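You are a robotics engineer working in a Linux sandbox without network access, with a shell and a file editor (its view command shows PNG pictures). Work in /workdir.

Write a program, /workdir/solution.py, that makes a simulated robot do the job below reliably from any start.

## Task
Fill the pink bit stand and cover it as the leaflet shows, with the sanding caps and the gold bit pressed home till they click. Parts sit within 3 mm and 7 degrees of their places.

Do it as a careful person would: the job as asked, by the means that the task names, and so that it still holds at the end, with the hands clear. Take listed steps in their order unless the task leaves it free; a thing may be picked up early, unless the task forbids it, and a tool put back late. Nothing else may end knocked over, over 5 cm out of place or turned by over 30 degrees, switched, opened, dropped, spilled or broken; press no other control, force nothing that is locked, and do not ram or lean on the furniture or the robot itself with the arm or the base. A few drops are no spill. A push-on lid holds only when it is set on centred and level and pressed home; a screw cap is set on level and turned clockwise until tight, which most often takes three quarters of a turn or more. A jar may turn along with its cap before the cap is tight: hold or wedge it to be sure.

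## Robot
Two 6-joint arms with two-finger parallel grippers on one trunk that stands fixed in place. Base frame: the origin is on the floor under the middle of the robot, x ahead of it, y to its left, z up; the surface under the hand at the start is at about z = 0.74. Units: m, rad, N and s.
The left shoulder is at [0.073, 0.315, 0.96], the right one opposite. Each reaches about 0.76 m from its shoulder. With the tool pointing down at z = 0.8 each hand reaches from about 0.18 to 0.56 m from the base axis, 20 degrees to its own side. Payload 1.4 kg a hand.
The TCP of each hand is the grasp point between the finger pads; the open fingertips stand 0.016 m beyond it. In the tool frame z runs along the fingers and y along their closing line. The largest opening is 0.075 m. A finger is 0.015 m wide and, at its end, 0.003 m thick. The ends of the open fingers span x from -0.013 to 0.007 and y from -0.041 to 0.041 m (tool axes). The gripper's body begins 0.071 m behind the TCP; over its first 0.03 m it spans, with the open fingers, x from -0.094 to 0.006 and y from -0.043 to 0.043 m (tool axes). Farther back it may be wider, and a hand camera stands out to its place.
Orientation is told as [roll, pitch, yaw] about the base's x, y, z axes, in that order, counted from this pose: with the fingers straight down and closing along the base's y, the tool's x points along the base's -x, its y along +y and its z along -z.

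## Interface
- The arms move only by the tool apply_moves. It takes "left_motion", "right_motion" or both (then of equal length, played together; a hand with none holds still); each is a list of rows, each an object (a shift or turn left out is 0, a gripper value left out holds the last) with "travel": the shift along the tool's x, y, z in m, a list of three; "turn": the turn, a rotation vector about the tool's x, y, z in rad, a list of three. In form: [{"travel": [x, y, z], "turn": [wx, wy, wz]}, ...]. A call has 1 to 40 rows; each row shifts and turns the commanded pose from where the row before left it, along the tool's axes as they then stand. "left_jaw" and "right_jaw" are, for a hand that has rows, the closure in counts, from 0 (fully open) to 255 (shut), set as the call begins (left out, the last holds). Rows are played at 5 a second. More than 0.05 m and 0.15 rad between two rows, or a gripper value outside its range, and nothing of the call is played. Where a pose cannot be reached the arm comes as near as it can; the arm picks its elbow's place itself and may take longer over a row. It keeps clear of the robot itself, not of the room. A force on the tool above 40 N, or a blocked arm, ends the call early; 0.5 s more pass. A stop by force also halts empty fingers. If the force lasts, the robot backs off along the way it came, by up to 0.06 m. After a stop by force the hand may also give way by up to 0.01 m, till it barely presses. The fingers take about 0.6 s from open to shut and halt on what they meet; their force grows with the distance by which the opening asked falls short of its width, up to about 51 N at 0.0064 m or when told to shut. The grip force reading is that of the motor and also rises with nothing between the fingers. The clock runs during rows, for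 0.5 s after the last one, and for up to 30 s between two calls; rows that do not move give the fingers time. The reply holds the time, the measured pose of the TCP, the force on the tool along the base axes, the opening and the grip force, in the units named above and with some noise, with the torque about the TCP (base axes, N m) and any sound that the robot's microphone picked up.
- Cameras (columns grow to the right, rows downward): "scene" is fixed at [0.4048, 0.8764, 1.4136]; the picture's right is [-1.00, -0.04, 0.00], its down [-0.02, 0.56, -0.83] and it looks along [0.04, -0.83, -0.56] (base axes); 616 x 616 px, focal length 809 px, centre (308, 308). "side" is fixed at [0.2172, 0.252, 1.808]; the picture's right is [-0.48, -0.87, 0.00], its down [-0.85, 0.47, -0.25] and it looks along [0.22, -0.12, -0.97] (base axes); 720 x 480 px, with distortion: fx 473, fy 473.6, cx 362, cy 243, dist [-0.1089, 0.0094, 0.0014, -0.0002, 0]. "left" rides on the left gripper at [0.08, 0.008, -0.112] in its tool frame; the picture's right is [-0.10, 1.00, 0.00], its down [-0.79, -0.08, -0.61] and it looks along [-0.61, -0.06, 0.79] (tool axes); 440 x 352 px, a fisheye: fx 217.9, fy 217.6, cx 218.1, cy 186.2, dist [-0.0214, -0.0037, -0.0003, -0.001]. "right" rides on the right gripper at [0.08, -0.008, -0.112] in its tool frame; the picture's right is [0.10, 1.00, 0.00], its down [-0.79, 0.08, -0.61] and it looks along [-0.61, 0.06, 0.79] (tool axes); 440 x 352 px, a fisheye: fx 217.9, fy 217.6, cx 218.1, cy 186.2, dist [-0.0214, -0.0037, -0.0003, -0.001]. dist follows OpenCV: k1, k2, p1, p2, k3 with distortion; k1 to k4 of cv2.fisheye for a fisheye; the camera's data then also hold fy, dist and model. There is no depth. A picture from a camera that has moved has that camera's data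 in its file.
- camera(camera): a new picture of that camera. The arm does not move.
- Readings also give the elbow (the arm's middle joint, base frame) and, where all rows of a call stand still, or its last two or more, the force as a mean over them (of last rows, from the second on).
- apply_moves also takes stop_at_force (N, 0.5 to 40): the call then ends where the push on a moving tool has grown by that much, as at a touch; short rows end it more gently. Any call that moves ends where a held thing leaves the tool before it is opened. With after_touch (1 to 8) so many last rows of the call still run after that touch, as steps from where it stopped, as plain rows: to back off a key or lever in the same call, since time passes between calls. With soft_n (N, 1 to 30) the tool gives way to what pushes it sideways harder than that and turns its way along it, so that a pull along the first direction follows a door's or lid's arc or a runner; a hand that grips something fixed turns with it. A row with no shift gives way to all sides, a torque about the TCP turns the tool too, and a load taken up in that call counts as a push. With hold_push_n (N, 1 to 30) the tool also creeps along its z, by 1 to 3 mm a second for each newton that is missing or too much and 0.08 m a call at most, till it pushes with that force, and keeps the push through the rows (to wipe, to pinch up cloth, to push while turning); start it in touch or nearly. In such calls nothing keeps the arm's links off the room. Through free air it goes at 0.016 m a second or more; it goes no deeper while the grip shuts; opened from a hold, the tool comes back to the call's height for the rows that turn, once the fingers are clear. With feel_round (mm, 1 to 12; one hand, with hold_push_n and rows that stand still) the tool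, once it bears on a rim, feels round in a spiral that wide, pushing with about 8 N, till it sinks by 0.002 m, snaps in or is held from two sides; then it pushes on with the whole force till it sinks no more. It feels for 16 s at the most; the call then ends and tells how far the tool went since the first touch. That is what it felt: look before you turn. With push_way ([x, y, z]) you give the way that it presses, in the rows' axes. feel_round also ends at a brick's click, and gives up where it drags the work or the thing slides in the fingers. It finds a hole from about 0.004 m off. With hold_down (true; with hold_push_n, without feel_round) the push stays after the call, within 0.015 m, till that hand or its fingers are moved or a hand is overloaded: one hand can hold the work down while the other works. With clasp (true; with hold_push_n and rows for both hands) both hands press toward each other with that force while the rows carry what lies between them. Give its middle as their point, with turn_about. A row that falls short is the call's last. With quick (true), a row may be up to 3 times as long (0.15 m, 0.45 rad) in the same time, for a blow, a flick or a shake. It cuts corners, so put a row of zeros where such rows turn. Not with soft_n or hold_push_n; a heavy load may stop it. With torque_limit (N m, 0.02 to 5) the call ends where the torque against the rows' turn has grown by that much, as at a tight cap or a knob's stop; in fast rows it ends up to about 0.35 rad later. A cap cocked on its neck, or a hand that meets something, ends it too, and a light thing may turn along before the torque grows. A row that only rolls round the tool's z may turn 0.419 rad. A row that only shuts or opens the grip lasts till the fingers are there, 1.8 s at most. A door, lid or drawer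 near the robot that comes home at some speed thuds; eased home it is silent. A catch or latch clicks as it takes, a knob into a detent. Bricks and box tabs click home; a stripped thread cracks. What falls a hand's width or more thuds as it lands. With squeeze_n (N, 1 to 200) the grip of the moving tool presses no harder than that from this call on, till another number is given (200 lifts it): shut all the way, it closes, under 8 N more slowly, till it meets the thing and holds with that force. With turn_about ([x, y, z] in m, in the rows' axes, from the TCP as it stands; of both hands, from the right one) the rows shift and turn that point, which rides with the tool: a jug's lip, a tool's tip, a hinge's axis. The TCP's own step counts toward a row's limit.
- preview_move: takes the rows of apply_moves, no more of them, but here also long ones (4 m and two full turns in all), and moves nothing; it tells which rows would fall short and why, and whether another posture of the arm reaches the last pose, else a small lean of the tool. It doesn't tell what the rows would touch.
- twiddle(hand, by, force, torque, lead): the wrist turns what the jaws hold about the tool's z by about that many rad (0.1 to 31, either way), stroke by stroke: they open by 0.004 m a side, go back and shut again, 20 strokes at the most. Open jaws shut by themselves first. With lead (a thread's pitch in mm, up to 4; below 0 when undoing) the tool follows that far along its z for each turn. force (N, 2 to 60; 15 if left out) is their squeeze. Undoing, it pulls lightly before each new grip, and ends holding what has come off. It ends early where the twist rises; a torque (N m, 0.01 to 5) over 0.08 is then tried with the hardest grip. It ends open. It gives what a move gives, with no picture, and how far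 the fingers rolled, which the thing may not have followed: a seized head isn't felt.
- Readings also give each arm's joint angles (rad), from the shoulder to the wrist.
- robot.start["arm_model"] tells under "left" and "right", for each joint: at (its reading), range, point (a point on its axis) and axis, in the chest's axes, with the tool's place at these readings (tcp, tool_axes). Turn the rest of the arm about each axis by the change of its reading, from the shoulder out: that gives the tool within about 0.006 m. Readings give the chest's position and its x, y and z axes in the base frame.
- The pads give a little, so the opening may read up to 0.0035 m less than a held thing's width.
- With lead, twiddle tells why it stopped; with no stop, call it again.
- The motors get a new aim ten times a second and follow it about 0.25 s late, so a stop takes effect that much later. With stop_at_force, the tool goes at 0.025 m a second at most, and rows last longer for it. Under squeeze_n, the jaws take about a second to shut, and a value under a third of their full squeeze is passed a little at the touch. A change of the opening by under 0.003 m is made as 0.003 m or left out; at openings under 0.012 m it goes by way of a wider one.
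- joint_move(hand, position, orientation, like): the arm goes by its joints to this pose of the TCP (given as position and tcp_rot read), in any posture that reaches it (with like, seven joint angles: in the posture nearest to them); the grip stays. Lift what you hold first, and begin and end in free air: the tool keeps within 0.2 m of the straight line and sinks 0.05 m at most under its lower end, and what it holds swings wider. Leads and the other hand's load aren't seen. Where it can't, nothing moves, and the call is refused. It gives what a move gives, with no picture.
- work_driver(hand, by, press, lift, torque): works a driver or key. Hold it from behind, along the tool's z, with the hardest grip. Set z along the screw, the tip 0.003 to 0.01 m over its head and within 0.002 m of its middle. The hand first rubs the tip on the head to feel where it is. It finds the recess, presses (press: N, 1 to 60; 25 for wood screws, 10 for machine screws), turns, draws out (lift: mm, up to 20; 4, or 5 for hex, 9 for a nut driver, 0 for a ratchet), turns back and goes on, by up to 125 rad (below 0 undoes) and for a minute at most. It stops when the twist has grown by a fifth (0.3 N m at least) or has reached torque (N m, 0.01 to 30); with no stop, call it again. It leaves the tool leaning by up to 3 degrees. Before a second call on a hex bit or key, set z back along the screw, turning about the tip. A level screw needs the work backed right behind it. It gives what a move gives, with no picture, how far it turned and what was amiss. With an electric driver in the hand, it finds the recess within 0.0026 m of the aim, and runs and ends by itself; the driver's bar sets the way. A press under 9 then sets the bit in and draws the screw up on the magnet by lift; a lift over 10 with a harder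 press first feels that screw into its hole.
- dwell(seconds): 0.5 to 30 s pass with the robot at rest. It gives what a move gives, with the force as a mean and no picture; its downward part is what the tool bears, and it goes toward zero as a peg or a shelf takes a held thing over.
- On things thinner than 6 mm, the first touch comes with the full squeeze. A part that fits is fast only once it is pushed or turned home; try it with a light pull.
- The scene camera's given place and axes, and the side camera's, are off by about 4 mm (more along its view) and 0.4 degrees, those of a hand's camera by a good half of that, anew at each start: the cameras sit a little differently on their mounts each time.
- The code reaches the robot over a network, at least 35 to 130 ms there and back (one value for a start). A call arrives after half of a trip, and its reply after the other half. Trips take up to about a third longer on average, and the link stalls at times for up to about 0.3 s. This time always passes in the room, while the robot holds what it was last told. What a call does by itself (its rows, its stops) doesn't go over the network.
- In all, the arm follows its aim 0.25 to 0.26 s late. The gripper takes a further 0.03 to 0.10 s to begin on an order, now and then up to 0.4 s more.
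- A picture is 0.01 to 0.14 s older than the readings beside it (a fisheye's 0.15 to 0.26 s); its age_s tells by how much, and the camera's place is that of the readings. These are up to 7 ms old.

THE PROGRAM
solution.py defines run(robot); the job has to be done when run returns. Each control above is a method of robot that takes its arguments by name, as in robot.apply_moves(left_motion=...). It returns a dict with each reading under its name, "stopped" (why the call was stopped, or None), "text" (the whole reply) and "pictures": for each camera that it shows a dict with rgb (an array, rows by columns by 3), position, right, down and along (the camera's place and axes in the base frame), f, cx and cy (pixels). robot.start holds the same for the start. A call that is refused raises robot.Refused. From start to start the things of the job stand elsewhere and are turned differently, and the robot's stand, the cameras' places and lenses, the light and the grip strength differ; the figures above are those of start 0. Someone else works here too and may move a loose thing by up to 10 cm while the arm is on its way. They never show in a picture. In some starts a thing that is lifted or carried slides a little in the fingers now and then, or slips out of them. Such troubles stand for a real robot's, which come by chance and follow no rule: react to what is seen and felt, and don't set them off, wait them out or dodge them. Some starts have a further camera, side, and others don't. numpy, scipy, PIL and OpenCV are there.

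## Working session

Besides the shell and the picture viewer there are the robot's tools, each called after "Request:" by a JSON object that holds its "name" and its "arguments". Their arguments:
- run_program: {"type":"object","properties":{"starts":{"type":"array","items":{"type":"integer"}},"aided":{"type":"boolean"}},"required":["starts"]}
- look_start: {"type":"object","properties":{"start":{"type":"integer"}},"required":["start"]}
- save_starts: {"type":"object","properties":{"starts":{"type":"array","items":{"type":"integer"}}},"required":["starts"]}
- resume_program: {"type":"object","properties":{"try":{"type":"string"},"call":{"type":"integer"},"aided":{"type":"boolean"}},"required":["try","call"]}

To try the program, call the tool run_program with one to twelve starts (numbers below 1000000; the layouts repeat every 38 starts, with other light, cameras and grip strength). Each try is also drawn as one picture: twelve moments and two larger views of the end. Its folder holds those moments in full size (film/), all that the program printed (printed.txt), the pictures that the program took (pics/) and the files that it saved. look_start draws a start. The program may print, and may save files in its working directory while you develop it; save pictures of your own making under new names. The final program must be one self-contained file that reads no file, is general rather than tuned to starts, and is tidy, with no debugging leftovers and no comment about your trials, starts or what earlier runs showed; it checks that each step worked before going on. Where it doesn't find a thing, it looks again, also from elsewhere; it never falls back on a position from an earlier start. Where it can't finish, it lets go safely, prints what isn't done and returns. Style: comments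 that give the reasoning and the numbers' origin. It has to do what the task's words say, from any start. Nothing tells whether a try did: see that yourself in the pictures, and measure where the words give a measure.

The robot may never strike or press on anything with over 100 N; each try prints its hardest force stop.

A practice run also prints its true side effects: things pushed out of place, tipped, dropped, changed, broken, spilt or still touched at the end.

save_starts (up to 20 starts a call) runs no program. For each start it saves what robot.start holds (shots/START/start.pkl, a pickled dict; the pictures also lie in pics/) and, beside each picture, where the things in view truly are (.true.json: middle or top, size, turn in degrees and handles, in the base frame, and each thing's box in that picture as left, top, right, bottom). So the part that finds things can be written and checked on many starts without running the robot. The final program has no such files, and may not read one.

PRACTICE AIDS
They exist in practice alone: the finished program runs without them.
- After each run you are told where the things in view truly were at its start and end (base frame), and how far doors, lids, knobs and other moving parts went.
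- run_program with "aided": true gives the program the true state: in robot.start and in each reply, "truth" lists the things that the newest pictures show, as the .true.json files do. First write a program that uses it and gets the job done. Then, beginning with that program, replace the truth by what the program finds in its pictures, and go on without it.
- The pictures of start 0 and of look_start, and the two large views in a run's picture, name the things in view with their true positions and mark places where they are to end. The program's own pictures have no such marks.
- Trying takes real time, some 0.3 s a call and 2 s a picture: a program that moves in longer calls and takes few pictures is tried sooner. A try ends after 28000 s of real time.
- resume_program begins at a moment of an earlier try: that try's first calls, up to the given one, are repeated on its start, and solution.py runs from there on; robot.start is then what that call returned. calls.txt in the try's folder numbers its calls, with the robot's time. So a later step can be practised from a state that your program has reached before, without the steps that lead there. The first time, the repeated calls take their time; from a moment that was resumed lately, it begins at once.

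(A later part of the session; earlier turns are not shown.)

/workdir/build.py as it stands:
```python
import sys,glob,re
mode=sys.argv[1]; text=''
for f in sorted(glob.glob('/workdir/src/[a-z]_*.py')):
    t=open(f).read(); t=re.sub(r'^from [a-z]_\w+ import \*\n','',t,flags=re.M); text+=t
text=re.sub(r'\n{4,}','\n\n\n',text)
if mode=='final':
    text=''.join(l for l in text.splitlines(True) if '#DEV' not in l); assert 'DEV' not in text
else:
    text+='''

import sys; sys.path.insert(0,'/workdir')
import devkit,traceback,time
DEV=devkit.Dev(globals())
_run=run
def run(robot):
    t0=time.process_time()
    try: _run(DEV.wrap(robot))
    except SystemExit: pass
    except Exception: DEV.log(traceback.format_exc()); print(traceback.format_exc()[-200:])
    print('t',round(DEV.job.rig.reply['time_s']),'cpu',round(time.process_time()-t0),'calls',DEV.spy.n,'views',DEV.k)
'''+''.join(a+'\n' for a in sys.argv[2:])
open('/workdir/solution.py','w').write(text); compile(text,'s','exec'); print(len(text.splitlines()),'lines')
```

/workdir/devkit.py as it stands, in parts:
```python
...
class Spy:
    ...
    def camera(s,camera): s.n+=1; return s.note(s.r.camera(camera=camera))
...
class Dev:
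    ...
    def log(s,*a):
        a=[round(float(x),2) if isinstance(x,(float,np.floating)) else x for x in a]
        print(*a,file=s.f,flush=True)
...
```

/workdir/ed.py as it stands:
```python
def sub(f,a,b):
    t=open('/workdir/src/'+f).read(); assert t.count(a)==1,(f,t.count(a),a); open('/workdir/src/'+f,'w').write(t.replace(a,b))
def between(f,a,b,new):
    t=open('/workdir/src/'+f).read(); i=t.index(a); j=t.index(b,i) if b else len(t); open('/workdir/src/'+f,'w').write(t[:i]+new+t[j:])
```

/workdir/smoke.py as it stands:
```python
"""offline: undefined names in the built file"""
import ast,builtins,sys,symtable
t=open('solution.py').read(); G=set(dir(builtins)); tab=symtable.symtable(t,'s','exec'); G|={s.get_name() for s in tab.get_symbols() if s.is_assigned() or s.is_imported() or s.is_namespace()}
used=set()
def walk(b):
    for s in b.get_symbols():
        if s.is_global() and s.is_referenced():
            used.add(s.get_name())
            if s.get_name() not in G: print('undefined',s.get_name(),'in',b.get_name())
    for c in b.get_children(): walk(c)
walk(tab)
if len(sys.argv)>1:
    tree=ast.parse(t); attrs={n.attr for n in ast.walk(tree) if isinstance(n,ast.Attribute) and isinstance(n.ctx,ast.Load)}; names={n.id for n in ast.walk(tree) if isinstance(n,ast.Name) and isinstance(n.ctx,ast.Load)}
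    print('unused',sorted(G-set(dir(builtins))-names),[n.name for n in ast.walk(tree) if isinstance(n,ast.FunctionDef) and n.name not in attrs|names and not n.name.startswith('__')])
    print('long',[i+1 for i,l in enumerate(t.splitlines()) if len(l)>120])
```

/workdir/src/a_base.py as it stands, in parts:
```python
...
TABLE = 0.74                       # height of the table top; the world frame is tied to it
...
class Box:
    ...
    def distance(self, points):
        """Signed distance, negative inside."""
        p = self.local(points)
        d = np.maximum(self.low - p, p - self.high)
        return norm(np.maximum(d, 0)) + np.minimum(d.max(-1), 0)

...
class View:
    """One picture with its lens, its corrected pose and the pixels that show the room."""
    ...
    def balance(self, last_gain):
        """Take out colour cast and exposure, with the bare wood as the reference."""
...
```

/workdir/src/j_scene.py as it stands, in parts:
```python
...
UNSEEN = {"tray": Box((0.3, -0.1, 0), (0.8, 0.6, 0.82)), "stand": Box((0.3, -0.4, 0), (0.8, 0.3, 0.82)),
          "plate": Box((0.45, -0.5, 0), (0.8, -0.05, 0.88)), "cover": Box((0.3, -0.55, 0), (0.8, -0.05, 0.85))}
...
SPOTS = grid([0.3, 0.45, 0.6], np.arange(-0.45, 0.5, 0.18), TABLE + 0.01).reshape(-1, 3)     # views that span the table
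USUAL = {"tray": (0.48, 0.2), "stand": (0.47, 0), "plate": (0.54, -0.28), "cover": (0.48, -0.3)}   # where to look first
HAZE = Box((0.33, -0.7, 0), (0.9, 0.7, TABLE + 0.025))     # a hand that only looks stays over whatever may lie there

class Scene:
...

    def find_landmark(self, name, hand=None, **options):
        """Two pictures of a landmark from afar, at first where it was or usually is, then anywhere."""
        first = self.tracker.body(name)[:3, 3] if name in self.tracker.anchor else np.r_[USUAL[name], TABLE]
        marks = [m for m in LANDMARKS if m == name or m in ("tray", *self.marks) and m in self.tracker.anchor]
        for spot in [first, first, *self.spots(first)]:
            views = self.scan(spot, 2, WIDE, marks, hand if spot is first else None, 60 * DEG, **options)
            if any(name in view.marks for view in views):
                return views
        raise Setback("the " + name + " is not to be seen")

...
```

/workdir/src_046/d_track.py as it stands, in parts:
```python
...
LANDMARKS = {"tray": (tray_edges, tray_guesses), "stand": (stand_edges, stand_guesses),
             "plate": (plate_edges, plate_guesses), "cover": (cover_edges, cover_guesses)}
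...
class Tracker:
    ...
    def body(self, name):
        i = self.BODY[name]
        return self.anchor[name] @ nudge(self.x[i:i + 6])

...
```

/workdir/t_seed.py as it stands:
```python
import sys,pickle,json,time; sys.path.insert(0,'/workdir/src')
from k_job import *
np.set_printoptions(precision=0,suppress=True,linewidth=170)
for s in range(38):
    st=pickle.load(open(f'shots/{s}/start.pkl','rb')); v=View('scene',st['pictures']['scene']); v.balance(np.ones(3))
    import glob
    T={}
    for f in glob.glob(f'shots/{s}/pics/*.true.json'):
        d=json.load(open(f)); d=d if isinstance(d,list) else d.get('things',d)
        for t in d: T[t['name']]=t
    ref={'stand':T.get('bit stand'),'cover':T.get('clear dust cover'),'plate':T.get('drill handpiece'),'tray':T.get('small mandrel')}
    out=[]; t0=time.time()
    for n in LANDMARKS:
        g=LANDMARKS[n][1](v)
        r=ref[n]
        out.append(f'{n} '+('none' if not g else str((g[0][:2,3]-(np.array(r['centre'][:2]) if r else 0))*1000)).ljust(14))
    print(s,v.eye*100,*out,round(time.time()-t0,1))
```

```bash
cd /workdir; cat src/c_marks.py; OMP_NUM_THREADS=1 python t_seed.py
```

```text
from b_arm import *


# ---------------------------------------------------------------- the landmarks
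# Sizes are measured from pictures, in frames under the middle of each block, plate or cover.

STAND_TOP = 20 * MM
STAND_BOXES = [Box((-0.1035, -0.0423, 0), (0.152, 0.0423, 0.0077), "stand"),
               Box((-0.094, -0.0335, 0), (0.094, 0.0335, 0.019), "stand")]       # under its chamfer
STAND_FACE = Box((-0.0929, -0.0324, 0), (0.0929, 0.0324, STAND_TOP))
CUP = np.array([0.125, 0, 0.050])            # middle of the cup's rim
CUP_BOX = Box((0.110, -0.015, 0), (0.140, 0.015, 0.050), "stand")
STAND_COLOUR = np.array([120.0, 88.0, 96.0])
# The leaflet's plan: for each bit its hole (mm), and the radius and colour of the ring round it.
RINGS = {"orange": (-75, 16, 7.6, (180, 96, 58)), "blue": (-45, 16, 7.6, (61, 74, 139)),
         "green": (-15, 16, 7.6, (70, 112, 73)), "yellow": (15, 16, 7.6, (180, 153, 73)),
         "pink": (45, 16, 7.6, (183, 113, 141)), "white": (75, 16, 7.6, (189, 178, 181)),
         "small mandrel": (-60, -16, 6.1, (102, 67, 57)), "medium mandrel": (-30, -16, 7.3, (102, 67, 57)),
         "large mandrel": (0, -16, 8.7, (102, 67, 57)), "purple": (30, -16, 7.6, (86, 53, 107)),
         "red": (60, -16, 7.6, (137, 50, 54))}
HOLES = {name: np.array([x * MM, y * MM, STAND_TOP]) for name, (x, y, _, _) in RINGS.items()}

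TRAY_TOP = 20 * MM
TRAY_BOXES = [Box((-0.0858, -0.0668, 0), (0.0662, 0.0668, 0.0055), "tray"),
              Box((-0.049, -0.0666, 0), (0.049, 0.0666, 0.0206), "tray")]
TRAY_COLOUR = np.array([68.0, 77.0, 84.0])
TRAY_HOLES = grid(np.arange(-1, 2) * 0.032, np.arange(-1.5, 2) * 0.032, TRAY_TOP).reshape(-1, 3)
HOLE_DEPTH = 14 * MM                       # in both

PLATE_BOX = Box((-0.075, -0.105, 0), (0.075, 0.105, 0.006), "tray")
HOLDER = np.array([0.050, 0.061, 0.006])     # where the handpiece's foot stands on the plate
HOLDER_BOX = Box(HOLDER - (0.015, 0.015, 0), HOLDER + (0.015, 0.015, 0.032), "tray")

COVER_BOX = Box((-0.097, -0.036, 0), (0.097, 0.036, 0.059))
KNOB_BOX = Box((-0.009, -0.009, 0.059), (0.009, 0.009, 0.075))
COVER_RIM = np.array([0.0952, 0.0344, 0.058])      # a corner of the purple upper frame's centre line
PURPLE = unit([-0.1, -0.65, 0.75])         # colour weights that see it against wood, plate and stand
LIGHT = unit(np.ones(3))                   # colour weights that see brightness


def tint(colour, against):
    """Weights that see a colour but give zero for another one in any light or shade."""
    b = unit(against)
    return unit(colour - (colour @ b) * b)


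class Edges:
    """Points on the edges of a thing: place, tangent, outward direction, the colour weights under
    which the picture gets darker on the way out, and the number of the edge that each is on."""

    def __init__(self, point, tangent, outward, weight, group=0):
        self.point = np.reshape(point, (-1, 3))
        self.tangent, self.outward, self.weight = (
            np.broadcast_to(a, self.point.shape) for a in (tangent, outward, weight))
        self.group = np.broadcast_to(group, len(self.point))

    def fields(self):
        return self.point, self.tangent, self.outward, self.weight, self.group

    def only(self, keep):
        return Edges(*(a[keep] for a in self.fields()))

    @staticmethod
    def join(many):
        *fields, _ = (np.concatenate(a) for a in zip(*(e.fields() for e in many)))
        first = np.cumsum([0] + [e.group.max(initial=0) + 1 for e in many])
        return Edges(*fields, np.concatenate([e.group + n for e, n in zip(many, first)]))

    def in_picture(self, view):
        """Pixel positions and outward unit normals."""
        uv = view.project(self.point)
        t = unit(view.project(self.point + MM * self.tangent) - uv)
        n = np.stack([t[:, 1], -t[:, 0]], 1)
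        out = view.project(self.point + MM * self.outward) - uv
        return uv, n * np.where(np.sum(n * out, 1) < 0, -1, 1)[:, None]


def ring_edges(centre, radius, weight, n=14):
    c = circle(n)
    return Edges(centre + radius * c, cross(UP, c), c, weight)


def sides(box, eye, step):
    """For each of a box's four sides: whether it faces the eye, points along its top, its direction
    and its normal."""
    for a, b in ((0, 1), (1, 0)):
        for side, bound in ((-1, box.low), (1, box.high)):
            p = np.tile(box.high, (int((box.high[b] - box.low[b]) / step), 1))
            p[:, a], p[:, b] = bound[a], np.linspace(box.low[b] + 3 * MM, box.high[b] - 3 * MM, len(p))
            yield (eye[a] - bound[a]) * side > 0, p, np.eye(3)[b], side * np.eye(3)[a]


def outline(boxes, eye, weight, step=5 * MM):
    """Edges along which boxes (in their common frame, as is the eye) stand out against the table."""
    edges = Edges.join([Edges(p * (1, 1, not facing), along, out, weight)
                        for box in boxes for facing, p, along, out in sides(box, eye, step)])
    beside = edges.point + 1.5 * MM * edges.outward
    return edges.only(np.all([box.entry(eye, beside) == np.inf for box in boxes], 0))


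def stand_edges(eye):
    """The polished sides mirror the table, so only top edges serve. The weights are those that found
    them most often in some hundred pictures."""
    found = [ring_edges(HOLES[name], r * MM, tint(np.array(c, float), STAND_COLOUR))
             for name, (_, _, r, c) in RINGS.items()]
    found += [Edges(p, along, out, unit([-1, -1, 4] if facing else [0, -1, 1]))
              for facing, p, along, out in sides(STAND_BOXES[0], eye, 6 * MM)]
    found += [Edges(p, along, out, unit([0, 1, 1])) for facing, p, along, out in sides(STAND_FACE, eye, 8 * MM) if facing]
    edges = Edges.join(found)
    return edges.only(np.all([box.entry(eye, edges.point) > 1 for box in (CUP_BOX, STAND_BOXES[1])], 0))


def tray_edges(eye):
    holes = [ring_edges(hole, 2.7 * MM, -LIGHT, 6) for hole in TRAY_HOLES]
    return Edges.join(holes + [outline(TRAY_BOXES, eye, -tint(WOOD, TRAY_COLOUR))])


def plate_edges(eye):
    return outline([PLATE_BOX], eye, -tint(WOOD, TRAY_COLOUR), step=6 * MM)


def cover_edges(eye):
    """Both sides of each bar of the upper frame. The lower one hardly shows against the stand."""
    bars, corners = [], COVER_RIM * np.array([(1, 1, 1), (-1, 1, 1), (-1, -1, 1), (1, -1, 1)])
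    for a, b in zip(corners, np.roll(corners, 1, 0)):
        p = a + np.linspace(0.06, 0.94, int(norm(b - a) / 0.006) + 2)[:, None] * (b - a)
        sideways = unit(cross(b - a, p - eye))
        half = 1.5 * MM * np.abs(sideways).sum(1, keepdims=True)       # a bar is 3 mm square
        bars += [Edges(p + side * half * sideways, unit(b - a), side * sideways, PURPLE) for side in (-1, 1)]
    return Edges.join(bars)


def finger_edges():
    """Outline of the wide open fingers (tool frame), as the hand's own camera sees it. The corners
    (mm; y from the pad outward) are a mean over pictures with many different mounts."""
    inner = [(-8.5, 0, 10), (-15.5, 0.3, 4), (-22.7, 0.7, -4), (-29.2, 1, -12), (-37.4, 1.5, -22), (-46.7, 2, -33)]
    outer = [(6.2, 3.1, 12), (6.3, 4.6, 4), (6.3, 6, -4), (6.3, 7.3, -12), (6.4, 12.2, -24), (6.4, 18.8, -40)]
    tip = [(4.9, 0.6, 16.3), (4.9, 1, 16.3)]
    edges = []
    for side in (-1, 1):
        for corners, outward in ((inner, -EY), (outer, EY), (tip, UP)):
            p = (np.array(corners) * MM + EY * WIDE_OPEN / 2) * (1, side, 1)
            edges += [Edges(p[:-1] + t * np.diff(p, axis=0), unit(np.diff(p, axis=0)), outward * (1, side, 1), -LIGHT)
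                      for t in (1 / 6, 1 / 2, 5 / 6)]
    return Edges(*Edges.join(edges).fields()[:4])        # one outline: all of it blurs alike


def edge_strengths(view, uv, normal, weight, offsets):
    """Fall of the weighted colour, per pixel, at offsets along the normals."""
    along = np.stack([-normal[:, 1], normal[:, 0]], 1)
    step = offsets[1] - offsets[0]
    pad = int(np.ceil(2.4 / step))
    u = offsets[0] + step * np.arange(-pad, len(offsets) + pad)
    line = uv[:, None] + u[None, :, None] * normal[:, None]
    colours = sum(view.read(line + k * along[:, None]) for k in (-0.8, 0, 0.8)) / 3
    profile = np.einsum("nuc,nc->nu", colours, weight)
    x = step * np.arange(-pad, pad + 1)
    kernel = -x * np.exp(-x * x / (2 * 0.8 ** 2))
    kernel /= np.sum(-x * kernel)
    return np.lib.stride_tricks.sliding_window_view(profile, len(x), 1) @ kernel


def strongest(strength, offsets):
    """Place and height of each row's peak, and whether it lies inside the row."""
    i = strength.argmax(1)
    inside = (i > 0) & (i < len(offsets) - 1)
    i = np.clip(i, 1, len(offsets) - 2)
    a, b, c = (strength[np.arange(len(i)), i + k] for k in (-1, 0, 1))
    fine = np.clip(0.5 * (a - c) / np.minimum(a - 2 * b + c, -1e-6), -1, 1)
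    return offsets[i] + fine * (offsets[1] - offsets[0]), b, inside


def find_edges(view, edges, reach):
    """Where the edges really show, within reach pixels: (which, pixel, normal, trust)."""
    uv, normal = edges.in_picture(view)
    offsets = np.arange(-reach, reach + 0.1, 0.5)
    place, height, inside = strongest(edge_strengths(view, uv, normal, edges.weight, offsets), offsets)
    uv = uv + place[:, None] * normal
    ok = inside & (height > 1.5) & view.shows(uv + 2 * normal) & view.shows(uv - 2 * normal)
    return ok, uv[ok], normal[ok], np.minimum(height[ok] / 6, 1)


def pixel_slopes(view, points, normal):
    """Change of the pixel along each normal for each of the six small motions of the points' frame."""
    uv = view.project(points)
    g = np.stack([np.sum((view.project(points + 1e-4 * e) - uv) * normal, 1) / 1e-4 for e in np.eye(3)], 1)
    return np.hstack([g, cross(points, g)])


def best_shift(view, edges, reach):
    """The shift in the picture, up to reach pixels, that puts most of the edges on real ones, and
    its votes."""
    if "slopes" not in view.shared:
        soft = cv2.GaussianBlur(view.rgb, (0, 0), 1.3)
        view.shared["slopes"] = np.concatenate([cv2.Sobel(soft, -1, 1, 0), cv2.Sobel(soft, -1, 0, 1)], 2) / 8
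    pad = 2 * reach
    slopes = cv2.copyMakeBorder(view.shared["slopes"] * view.free[..., None], *[pad] * 4, cv2.BORDER_CONSTANT)
    uv, normal = edges.in_picture(view)
    weight = -(normal[:, :, None] * edges.weight[:, None, :]).reshape(-1, 6).astype(np.float32)
    votes = np.zeros((pad + 1, pad + 1), np.float32)
    for (u, v), w in zip(np.round(uv).astype(int) + reach, weight):
        patch = slopes[max(v, 0):v + pad + 1, max(u, 0):u + pad + 1]
        if patch.shape[:2] == votes.shape:
            votes += np.clip(patch @ w, -2, 4)
    return np.array(np.unravel_index(votes.argmax(), votes.shape)[::-1]) - reach, votes.max()


def register(view, edges, spread, first=np.zeros(6), reach=4):
    """Fit a body to its edges in one picture, whose pose is given in the body's frame. spread is the
    covariance of the body's six small motions, first a guess of them. Returns the motion, its new
    covariance and for each edge point how well it agrees, from 0 to 1."""
    # More unknowns take up what points have in common: blur and shadows move a whole edge by some
    # 0.5 px, and the errors of model and lens move the whole picture by some 0.15 px.
    groups = edges.group.max() + 1
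    prior = np.diag(1 / np.array([1] * 6 + [0.15] * 2 + [0.5] * groups) ** 2)
    prior[:6, :6] = np.linalg.inv(spread)
    x = np.r_[first, np.zeros(2 + groups)]
    for width in (reach, max(reach / 2, 2.5), 2.5):
        ok, uv, normal, trust = find_edges(view.seen_from(nudge(x[:6])), edges, width)
        points, member = edges.point[ok], np.eye(groups)[edges.group[ok]]
        for tolerance in np.geomspace(width / 2, max(width / 6, 0.8), 3):
            local = view.seen_from(nudge(x[:6]))
            J = np.hstack([pixel_slopes(local, points, normal), normal, member])
            miss = np.sum((uv - local.project(points)) * normal, 1)
            left = miss - J[:, 6:] @ x[6:]
            w = trust / (1 + (left / tolerance) ** 2) / (1 + (miss / (2 * tolerance)) ** 2) ** 2 / 0.6 ** 2
            H = prior + J.T @ (J * w[:, None])
            x += np.linalg.solve(H, J.T @ (w * left) - prior @ x)
    agreeing = np.zeros(len(ok))
    agreeing[ok] = trust * (np.abs(miss) < 1.2)
    return nudge(x[:6]), np.linalg.inv(H)[:6, :6], agreeing


def stand_likeness(c):
    """Of all large things only the stand has less green than both red and blue."""
    return (c[..., 2] > 0.97 * c[..., 1]) & (c[..., 0] > 1.15 * c[..., 1])


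def tray_likeness(c):
    return (c[..., 2] > 1.05 * c[..., 0]) & (c[..., 1] > c[..., 0]) & (c[..., 1] < 130)


def filled(d):
    """Template of a footprint with a bare band round it, by the distance from its outline."""
    return (d < 0) * 1.0 - 0.5 * ((d > 0.008) & (d < 0.02))


def find_shape(pictures, height, box, template, yaws, ys):
    """Best place for a box's outline in some (view, image of votes), taken to lie at a height:
    (score, frame)."""
    step = 4 * MM
    xs, ys = np.arange(0.15, 0.85, step), np.arange(*ys, step)
    votes, shown = np.zeros((2, len(xs), len(ys)), np.float32)
    for view, image in pictures:
        uv = view.project(grid(xs, ys, TABLE + height))
        votes += view.read(uv, image.astype(np.float32)) * view.shows(uv)
        shown += view.shows(uv)
    votes /= np.maximum(shown, 1)
    cells = grid(np.arange(-60, 61) * step, np.arange(-60, 61) * step, 0)
    prism = Box(box.low - UP, box.high + UP)
    best = (-np.inf, None)
    for yaw in yaws:
        kernel = template(prism.distance(cells @ rot(UP * yaw))).astype(np.float32)
        score = cv2.filter2D(votes, -1, kernel / np.abs(kernel).sum(), borderType=cv2.BORDER_CONSTANT)
        i, j = np.unravel_index(score.argmax(), score.shape)
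        if score[i, j] > best[0]:
            best = score[i, j], flat_frame(xs[i], ys[j], yaw)
    return best


def stand_guesses(view):
    """The footprint alone does not tell which end has the cup, so both ways are offered."""
    votes = 2.0 * stand_likeness(view.rgb) - 1
    score, M = find_shape([(view, votes)], 0.012, STAND_BOXES[0], filled, np.arange(0, 180, 3) * DEG, (-0.4, 0.35))
    middle = (STAND_BOXES[0].low[0] + STAND_BOXES[0].high[0]) / 2
    return [M, M @ frame(rot(UP * np.pi), (2 * middle, 0, 0))] if score > 0.3 else []


def tray_guesses(view):
    """The tray stands on the robot's left; the like plate on the right is not it. It begins square to the
    table. Its footprint is nearly a square too, so each range of turns gets a guess of its own."""
    pictures = [(view, 2.0 * tray_likeness(view.rgb) - 1)]
    found = [find_shape(pictures, 0.012, TRAY_BOXES[0], filled, np.arange(turn - 20, turn + 21, 4) * DEG, (-0.05, 0.5))
             for turn in (0, -44, 44)]
    return [M for score, M in found if score > max(0.3, max(score for score, _ in found) - 0.1)]


def plate_guesses(view):
    """Part of the plate is seen through the cover, which makes it redder but leaves it dark."""
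    c = view.rgb
    votes = 2.0 * ((c[..., 2] > 0.95 * c[..., 0]) & (c[..., 1] < 130)) - 1
    score, M = find_shape([(view, votes)], 0.006, PLATE_BOX, filled, np.arange(-24, 25, 3) * DEG, (-0.6, 0.0))
    return [M] if score > 0.3 else []


def cover_guesses(view):
    """The upper frame is the brighter and more often in sight; the cover may lean on the plate's edge."""
    purple = cv2.GaussianBlur(view.rgb @ PURPLE.astype(np.float32), (0, 0), 1)
    votes = np.clip(cv2.morphologyEx(purple, cv2.MORPH_TOPHAT, np.ones((7, 7))) / 10, 0, 1)
    score, M = find_shape([(view, cv2.GaussianBlur(votes, (0, 0), 1.5))], 0.062, COVER_BOX,
                          lambda d: (np.abs(d + MM) < 3 * MM) * 1.0, np.arange(0, 180, 3) * DEG, (-0.62, 0.35))
    return [shifted(M, UP * 4 * MM)] if score > 0.15 else []


def find_leaflet(views):
    """The leaflet, an A3 sheet, leans on a rest at the far side. It is found as the band of paper that
    begins at its lower edge; returns the frame there, or None."""
    def paper(c):
        return np.clip((c[..., 2] / (c[..., 0] + 1) - 0.75) / 0.08, -1, 1) * (c[..., 1] > 90)

    score, M = find_shape([(view, paper(view.rgb)) for view in views], 0, Box((0, -0.21, 0), (0.6, 0.21, 0)),
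                          lambda d: -np.sign(d) * (np.abs(d) < 0.016), np.arange(-16, 17, 2) * DEG, (-0.55, 0.35))
    return M if score > 0.25 else None
0 [ 40.  88. 141.] tray [-32.  18.]    stand [-25.   7.]    plate [-50. -50.]    cover [1. 7.]        0.5
1 [ 68.  76. 142.] tray [-26.  12.]    stand [-19.  -5.]    plate [-41. -65.]    cover [  1. -11.]    0.5
2 [ 67.  46. 160.] tray [-24.   8.]    stand [-11. -21.]    plate [-37. -66.]    cover [ 7. -7.]      0.5
3 [ 81.  42. 150.] tray [-28.  20.]    stand [-20.  -3.]    plate [-39. -58.]    cover [ 2. -1.]      0.5
4 [ 34.  74. 153.] tray [-28.  10.]    stand [-17. -12.]    plate [-45. -67.]    cover [ 4. -7.]      0.5
5 [ 64.  63. 162.] tray [-24.  20.]    stand [30.  3.]      plate [-31. -62.]    cover [2. 4.]        0.5
6 [ 52.  80. 145.] tray [-24.  16.]    stand [  2. -22.]    plate [-34. -59.]    cover [11.  1.]      0.5
7 [ 83.  75. 144.] tray [-26.  22.]    stand [25. -6.]      plate [-38. -55.]    cover [3. 3.]        0.5
8 [ 74.  56. 191.] tray [-36.  20.]    stand [ -2. -17.]    plate [-57. -53.]    cover [-8.  5.]      0.5
9 [ 81.  83. 171.] tray [-32.  14.]    stand [ 20. -11.]    plate [-59. -55.]    cover [-6.  2.]      0.5
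10 [ 69.  65. 141.] tray [-24.  22.]    stand [ 7. -9.]      plate [-45. -43.]    cover [ 5. 13.]      0.5
11 [ 22.  59. 165.] tray [-32.  22.]    stand [ -1. -18.]    plate [-49. -59.]    cover [-1. -2.]      0.5
12 [ 11.  98. 162.] tray [-50.  28.]    stand [-40.  12.]    plate none           cover [-17.  21.]    0.5
13 [ 67.  52. 153.] tray [-32.  16.]    stand [24. -9.]      plate [-41. -58.]    cover [4. 0.]        0.5
14 [ 27.  67. 162.] tray [-34.  22.]    stand [25.  3.]      plate [-45. -54.]    cover [2. 6.]        0.5
15 [ -2.  36. 166.] tray [-32.  12.]    stand [-22.  -8.]    plate [-49. -73.]    cover [-27.  27.]    0.5
16 [ 60.  66. 159.] tray [-32.  20.]    stand [22.  0.]      plate [-49. -53.]    cover [0. 2.]        0.5
17 [ 55. -52. 158.] tray none           stand [22. -6.]      plate [-47. -51.]    cover [5. 9.]        0.5
18 [ 10.  56. 160.] tray [-46.  22.]    stand [-11. -18.]    plate [-57. -56.]    cover [-12.   4.]    0.5
19 [ 49.  74. 153.] tray [-32.   8.]    stand [-14. -30.]    plate [-30. -83.]    cover [  1. -16.]    0.5
20 [ 52.  67. 158.] tray [-32.  16.]    stand [-25.  -3.]    plate [-46. -67.]    cover [ 0. -9.]      0.5
21 [ 28.  66. 138.] tray [-30.  14.]    stand none           plate none           cover [72. -3.]      0.5
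22 [ 51.  85. 139.] tray [-38.  10.]    stand [-31. -20.]    plate [-59. -67.]    cover [ -7. -15.]    0.5
23 [ 12.  47. 167.] tray [-40.  16.]    stand [23. -4.]      plate [-50. -64.]    cover [-13.  40.]    0.5
24 [ 66.  82. 145.] tray [-24.  24.]    stand [-14.   4.]    plate [-43. -50.]    cover [7. 5.]        0.5
25 [ -3.  59. 197.] tray [-42.  14.]    stand [-23. -24.]    plate none           cover [-11. -10.]    0.5
26 [ 75.  27. 162.] tray [-32.  12.]    stand [-27. -16.]    plate [-49. -61.]    cover [ 0. -5.]      0.5
27 [ 75.  62. 153.] tray [-24.   8.]    stand [ 21. -27.]    plate [-41. -73.]    cover [  4. -17.]    0.5
28 [ 71.  76. 140.] tray [-24.  16.]    stand [ 27. -15.]    plate [-40. -60.]    cover [10. -1.]      0.5
29 [ 73. -60. 161.] tray [-36.  20.]    stand none           plate [-53. -61.]    cover [-4.  1.]      0.5
30 [ 74.  41. 154.] tray [-28.  12.]    stand [-21.  -2.]    plate [-49. -57.]    cover [3. 2.]        0.5
31 [ 16.  48. 168.] tray [-38.  10.]    stand [-28. -16.]    plate [-43. -72.]    cover [ -2. -10.]    0.5
32 [ 50. 103. 163.] tray [-28.  16.]    stand [-17.  -7.]    plate [-28. -72.]    cover [ 7. -8.]      0.5
33 [ 36.  70. 153.] tray [-38.   4.]    stand [ 19. -14.]    plate [-42. -74.]    cover [ -4. -13.]    0.5
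34 [ 51.  69. 156.] tray [-36.  16.]    stand [ 14. -19.]    plate [-50. -67.]    cover [ -5. -14.]    0.5
35 [ 74.  42. 161.] tray [-28.  12.]    stand [  2. -23.]    plate [-49. -61.]    cover [-2.  0.]      0.5
36 [ 69.  65. 155.] tray [-24.  24.]    stand [31. -4.]      plate [-41. -49.]    cover [13. 11.]      0.5
37 [ 44.  80. 147.] tray [-24.  12.]    stand [-12. -12.]    plate [-37. -65.]    cover [ 10. -10.]    0.5
```

```bash
cd /workdir; cat > /tmp/e1.py <<'EOF'
from ed import *
sub('j_scene.py','''USUAL = {"tray": (0.48, 0.2), "stand": (0.47, 0), "plate": (0.54, -0.28), "cover": (0.48, -0.3)}   # where to look first
''','')
sub('j_scene.py','''    def find_landmark(self, name, hand=None, **options):
        """Two pictures of a landmark from afar, at first where it was or usually is, then anywhere."""
        first = self.tracker.body(name)[:3, 3] if name in self.tracker.anchor else np.r_[USUAL[name], TABLE]
''','''    def rough_place(self, name):
        """Where a landmark last was, or else where the fixed camera shows it, which is good to some 3 cm.
        If an arm hides it from there, the search begins in the middle of the room in which it may be."""
        if name in self.tracker.anchor:
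            return self.tracker.body(name)[:3, 3]
        view, room = View("scene", self.rig.robot.camera(camera="scene")["pictures"]["scene"]), UNSEEN[name]
        view.balance(np.ones(3))
        seen = (M[:3, 3] for M in LANDMARKS[name][1](view) if room.distance(M[:3, 3]) < 0)
        return next(seen, np.r_[(room.low + room.high)[:2] / 2, TABLE])

    def find_landmark(self, name, hand=None, **options):
        """Two pictures of a landmark from afar, at first where it seems to be, then anywhere."""
        first = self.rough_place(name)
        DEV.log("rough", name, first.round(3).tolist())  #DEV
''')
EOF
PYTHONPATH=/workdir python /tmp/e1.py; cat devkit.py | head -80; python build.py final; python smoke.py x
```

```text
"""dev only: logging object DEV, given the solution's globals"""
import os,pickle,time,copy,traceback,numpy as np,cv2
np.set_printoptions(precision=1,suppress=True,linewidth=200)
def key(n): return n.replace(' polisher','').replace(' brush bit','').replace(' felt bit','').replace('sanding ','').replace('drill ','').replace('clear dust ','').replace('bit ','')
class Spy:
    def __init__(s,robot,D): s.r=robot; s.D=D; s.Refused=robot.Refused; s.start=robot.start; s.n=0; s.note(robot.start)
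    def note(s,r):
        if r.get('time_s',0)>s.D.cap: s.D.log('!!!!! SETBACK DEV CAP'); raise SystemExit
        for t in r.get('truth',[]): s.D.T[key(t['name'])]=t; s.D.Tn[key(t['name'])]=s.n
        odd=[l for l in r.get('text','').splitlines() if l.startswith(('heard','stopped'))]
        if 'out of reach' in r.get('text',''): s.D.log('   <<<',[l[:400] for l in r['text'].splitlines() if 'reach' in l])
        if odd or r.get('stopped'): s.D.log('   <<',s.n,odd,r.get('stopped'))
        return r
    def camera(s,camera): s.n+=1; return s.note(s.r.camera(camera=camera))
    def apply_moves(s,**k): s.n+=1; return s.note(s.r.apply_moves(**k))
    def dwell(s,**k): s.n+=1; return s.note(s.r.dwell(**k))
class Dev:
    def __init__(s,G):
        s.cap=3900; s.G=G; s.f=open('log.txt','a'); s.T={}; s.Tn={}; s.k=0; s.X=None; s.job=None; os.makedirs('views',exist_ok=True)
        s.start=int(os.getcwd().split('start')[-1]) if 'start' in os.getcwd() else -1
    def wrap(s,robot): s.spy=Spy(robot,s); s.T0=dict(s.T); return s.spy
    def log(s,*a):
        a=[round(float(x),2) if isinstance(x,(float,np.floating)) else x for x in a]
        print(*a,file=s.f,flush=True)
    def save(s,v,tag,**extra):
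        rig=s.job.rig; d=dict(v.__dict__); d.pop('rgb'); d['shared']={}; d['raw']=cv2.imencode('.png',v.raw)[1]; d['free']=cv2.imencode('.png',v.free)[1]
        d.update(gain=rig.gain[v.camera].copy(),poses={h:rig.pose(h) for h in rig.q},openings={h:rig.opening(h) for h in rig.q},bodies={n:rig.tracker.body(n) for n in rig.tracker.anchor},
                 tag=tag,truth=dict(s.T),X=s.world(),call=s.spy.n,parts={n:(p.centre,p.axis) for n,p in s.job.parts.items()},**extra)
        s.k+=1; pickle.dump(d,open(f'views/{s.k:03d}.pkl','wb')); s.log(f'  [v{s.k} {tag} {v.camera[0]} {"".join(m[0] for m in v.marks)} call {s.spy.n}]')
    def view(s,v,scene): s.save(v,'look')
    def snap(s,hand,tag,scene): s.save(s.job.rig.picture(hand),tag)
    def world(s):
        G=s.G; T=s.job.tracker
        if 'stand' in s.T and 'stand' in T.anchor and (s.X is None or s.k<16):
            st=s.T['stand']; S=T.body('stand')
            c=[G['flat_frame'](*st['centre'][:2],st['yaw']*G['DEG']+k*np.pi)@G['frame'](None,(-0.0243,0,0)) for k in (0,1)]
            St=min(c,key=lambda M:G['gap'](M,S)[1]); s.X=G['flat_frame'](S[0,3],S[1,3],np.arctan2(S[1,0],S[0,0]))@G['inverse'](St)
        return s.X
    def true(s,name):
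        if name not in s.T or s.world() is None: return None
        t=s.T[name]; y=np.radians(t['yaw']+90); tl=np.radians(t['tilt'])
        return s.G['carry'](s.X,t['centre']),s.X[:3,:3]@np.array([np.cos(y)*np.sin(tl),np.sin(y)*np.sin(tl),np.cos(tl)]),t
    def fit(s,part,fit,scene):
        t=s.true(part.name); e=''
        if t: e=f'err {(part.point(part.length/2)-t[0])*1000} tilt {t[2]["tilt"]}'
        s.log('  fit',part.name,f'm{fit.merit:.2f}',(part.centre*1000).round().astype(int).tolist(),part.axis.round(2).tolist(),e)
    def plan(s,tag,part,p):
        if p.pose is None: return s.log(tag,part.name,'none')
        s.log(tag,part.name,p.hand,f'risk {p.risk:.2f} slant {s.G["slant_of"](p.held)*57.3:.0f} w {p.width*1000:.1f} open {p.opening*1000:.0f} z',p.pose[:3,2].round(2).tolist(),'foot',p.held[:3,3]*1000,'h',s.G['height_of_hand'](p.pose[None],p.opening)*1000)
    def gauge(s,view,fits,grip,width):
        if view is None: return s.log('  gauge: no fingers')
        s.save(view,'gauge',expected=grip.held,width=width,fits=[(a,M,p.name) for a,M,p in fits])
        for a,M,p in fits: s.log('  gauge',p.name,round(a,2),'foot shift',(M[:3,3]-grip.held[:3,3])*1000,'swing',round((s.G['slant_of'](M)-s.G['slant_of'](grip.held))*57.3))
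    def truth(s,part,job,foot): return ''
    def cover(s,tag,job):
        t=s.true('cover'); C=job.tracker.body('cover'); e=''
        if t: e=f'err {(s.G["carry"](C,(0,0,0.0375))-t[0])*1000} yaw {(np.degrees(np.arctan2(C[1,0],C[0,0])-np.arctan2(s.X[1,0],s.X[0,0]))-t[2]["yaw"]+90)%180-90:.1f} tilt {np.degrees(s.G["angle"](C[:3,2],(0,0,1))):.1f}/{t[2]["tilt"]}'
        s.log('  cover',tag,(C[:3,3]*1000).round(1).tolist(),e)
    def draw(s,job,ahead,drawn,tray):
        rig=job.rig; h=job.grip.hand; t=s.T.get(job.part.name,{}); G=s.G
        s.log('draw t',round(rig.reply['time_s']),'ahead',round(ahead*1000,1),'drawn',round(drawn*1000,1),'F',rig.reply[h+'_contact_force'],'pin',rig.push(G['OTHER'][h]),'op',rig.opening(h)*1000,'tilt',np.degrees(G['angle'](tray[:3,2],(0,0,1))),'true',t.get('centre'),t.get('tilt'),'ref',s.T.get('small mandrel',{}).get('centre'))
    def aim(s,rig,hand):
        d,a=s.G['gap'](rig.aim[hand],rig.arms[hand].read_pose(rig.q[hand]))
        if d>0.02 or a>0.09: s.log('  aim off',hand,round(d*1000),round(a*57.3,1))
2924 lines
unused ['_'] []
long [523, 1540, 1556, 1685, 1835, 2221, 2315, 2529, 2738, 2803, 2889]
```

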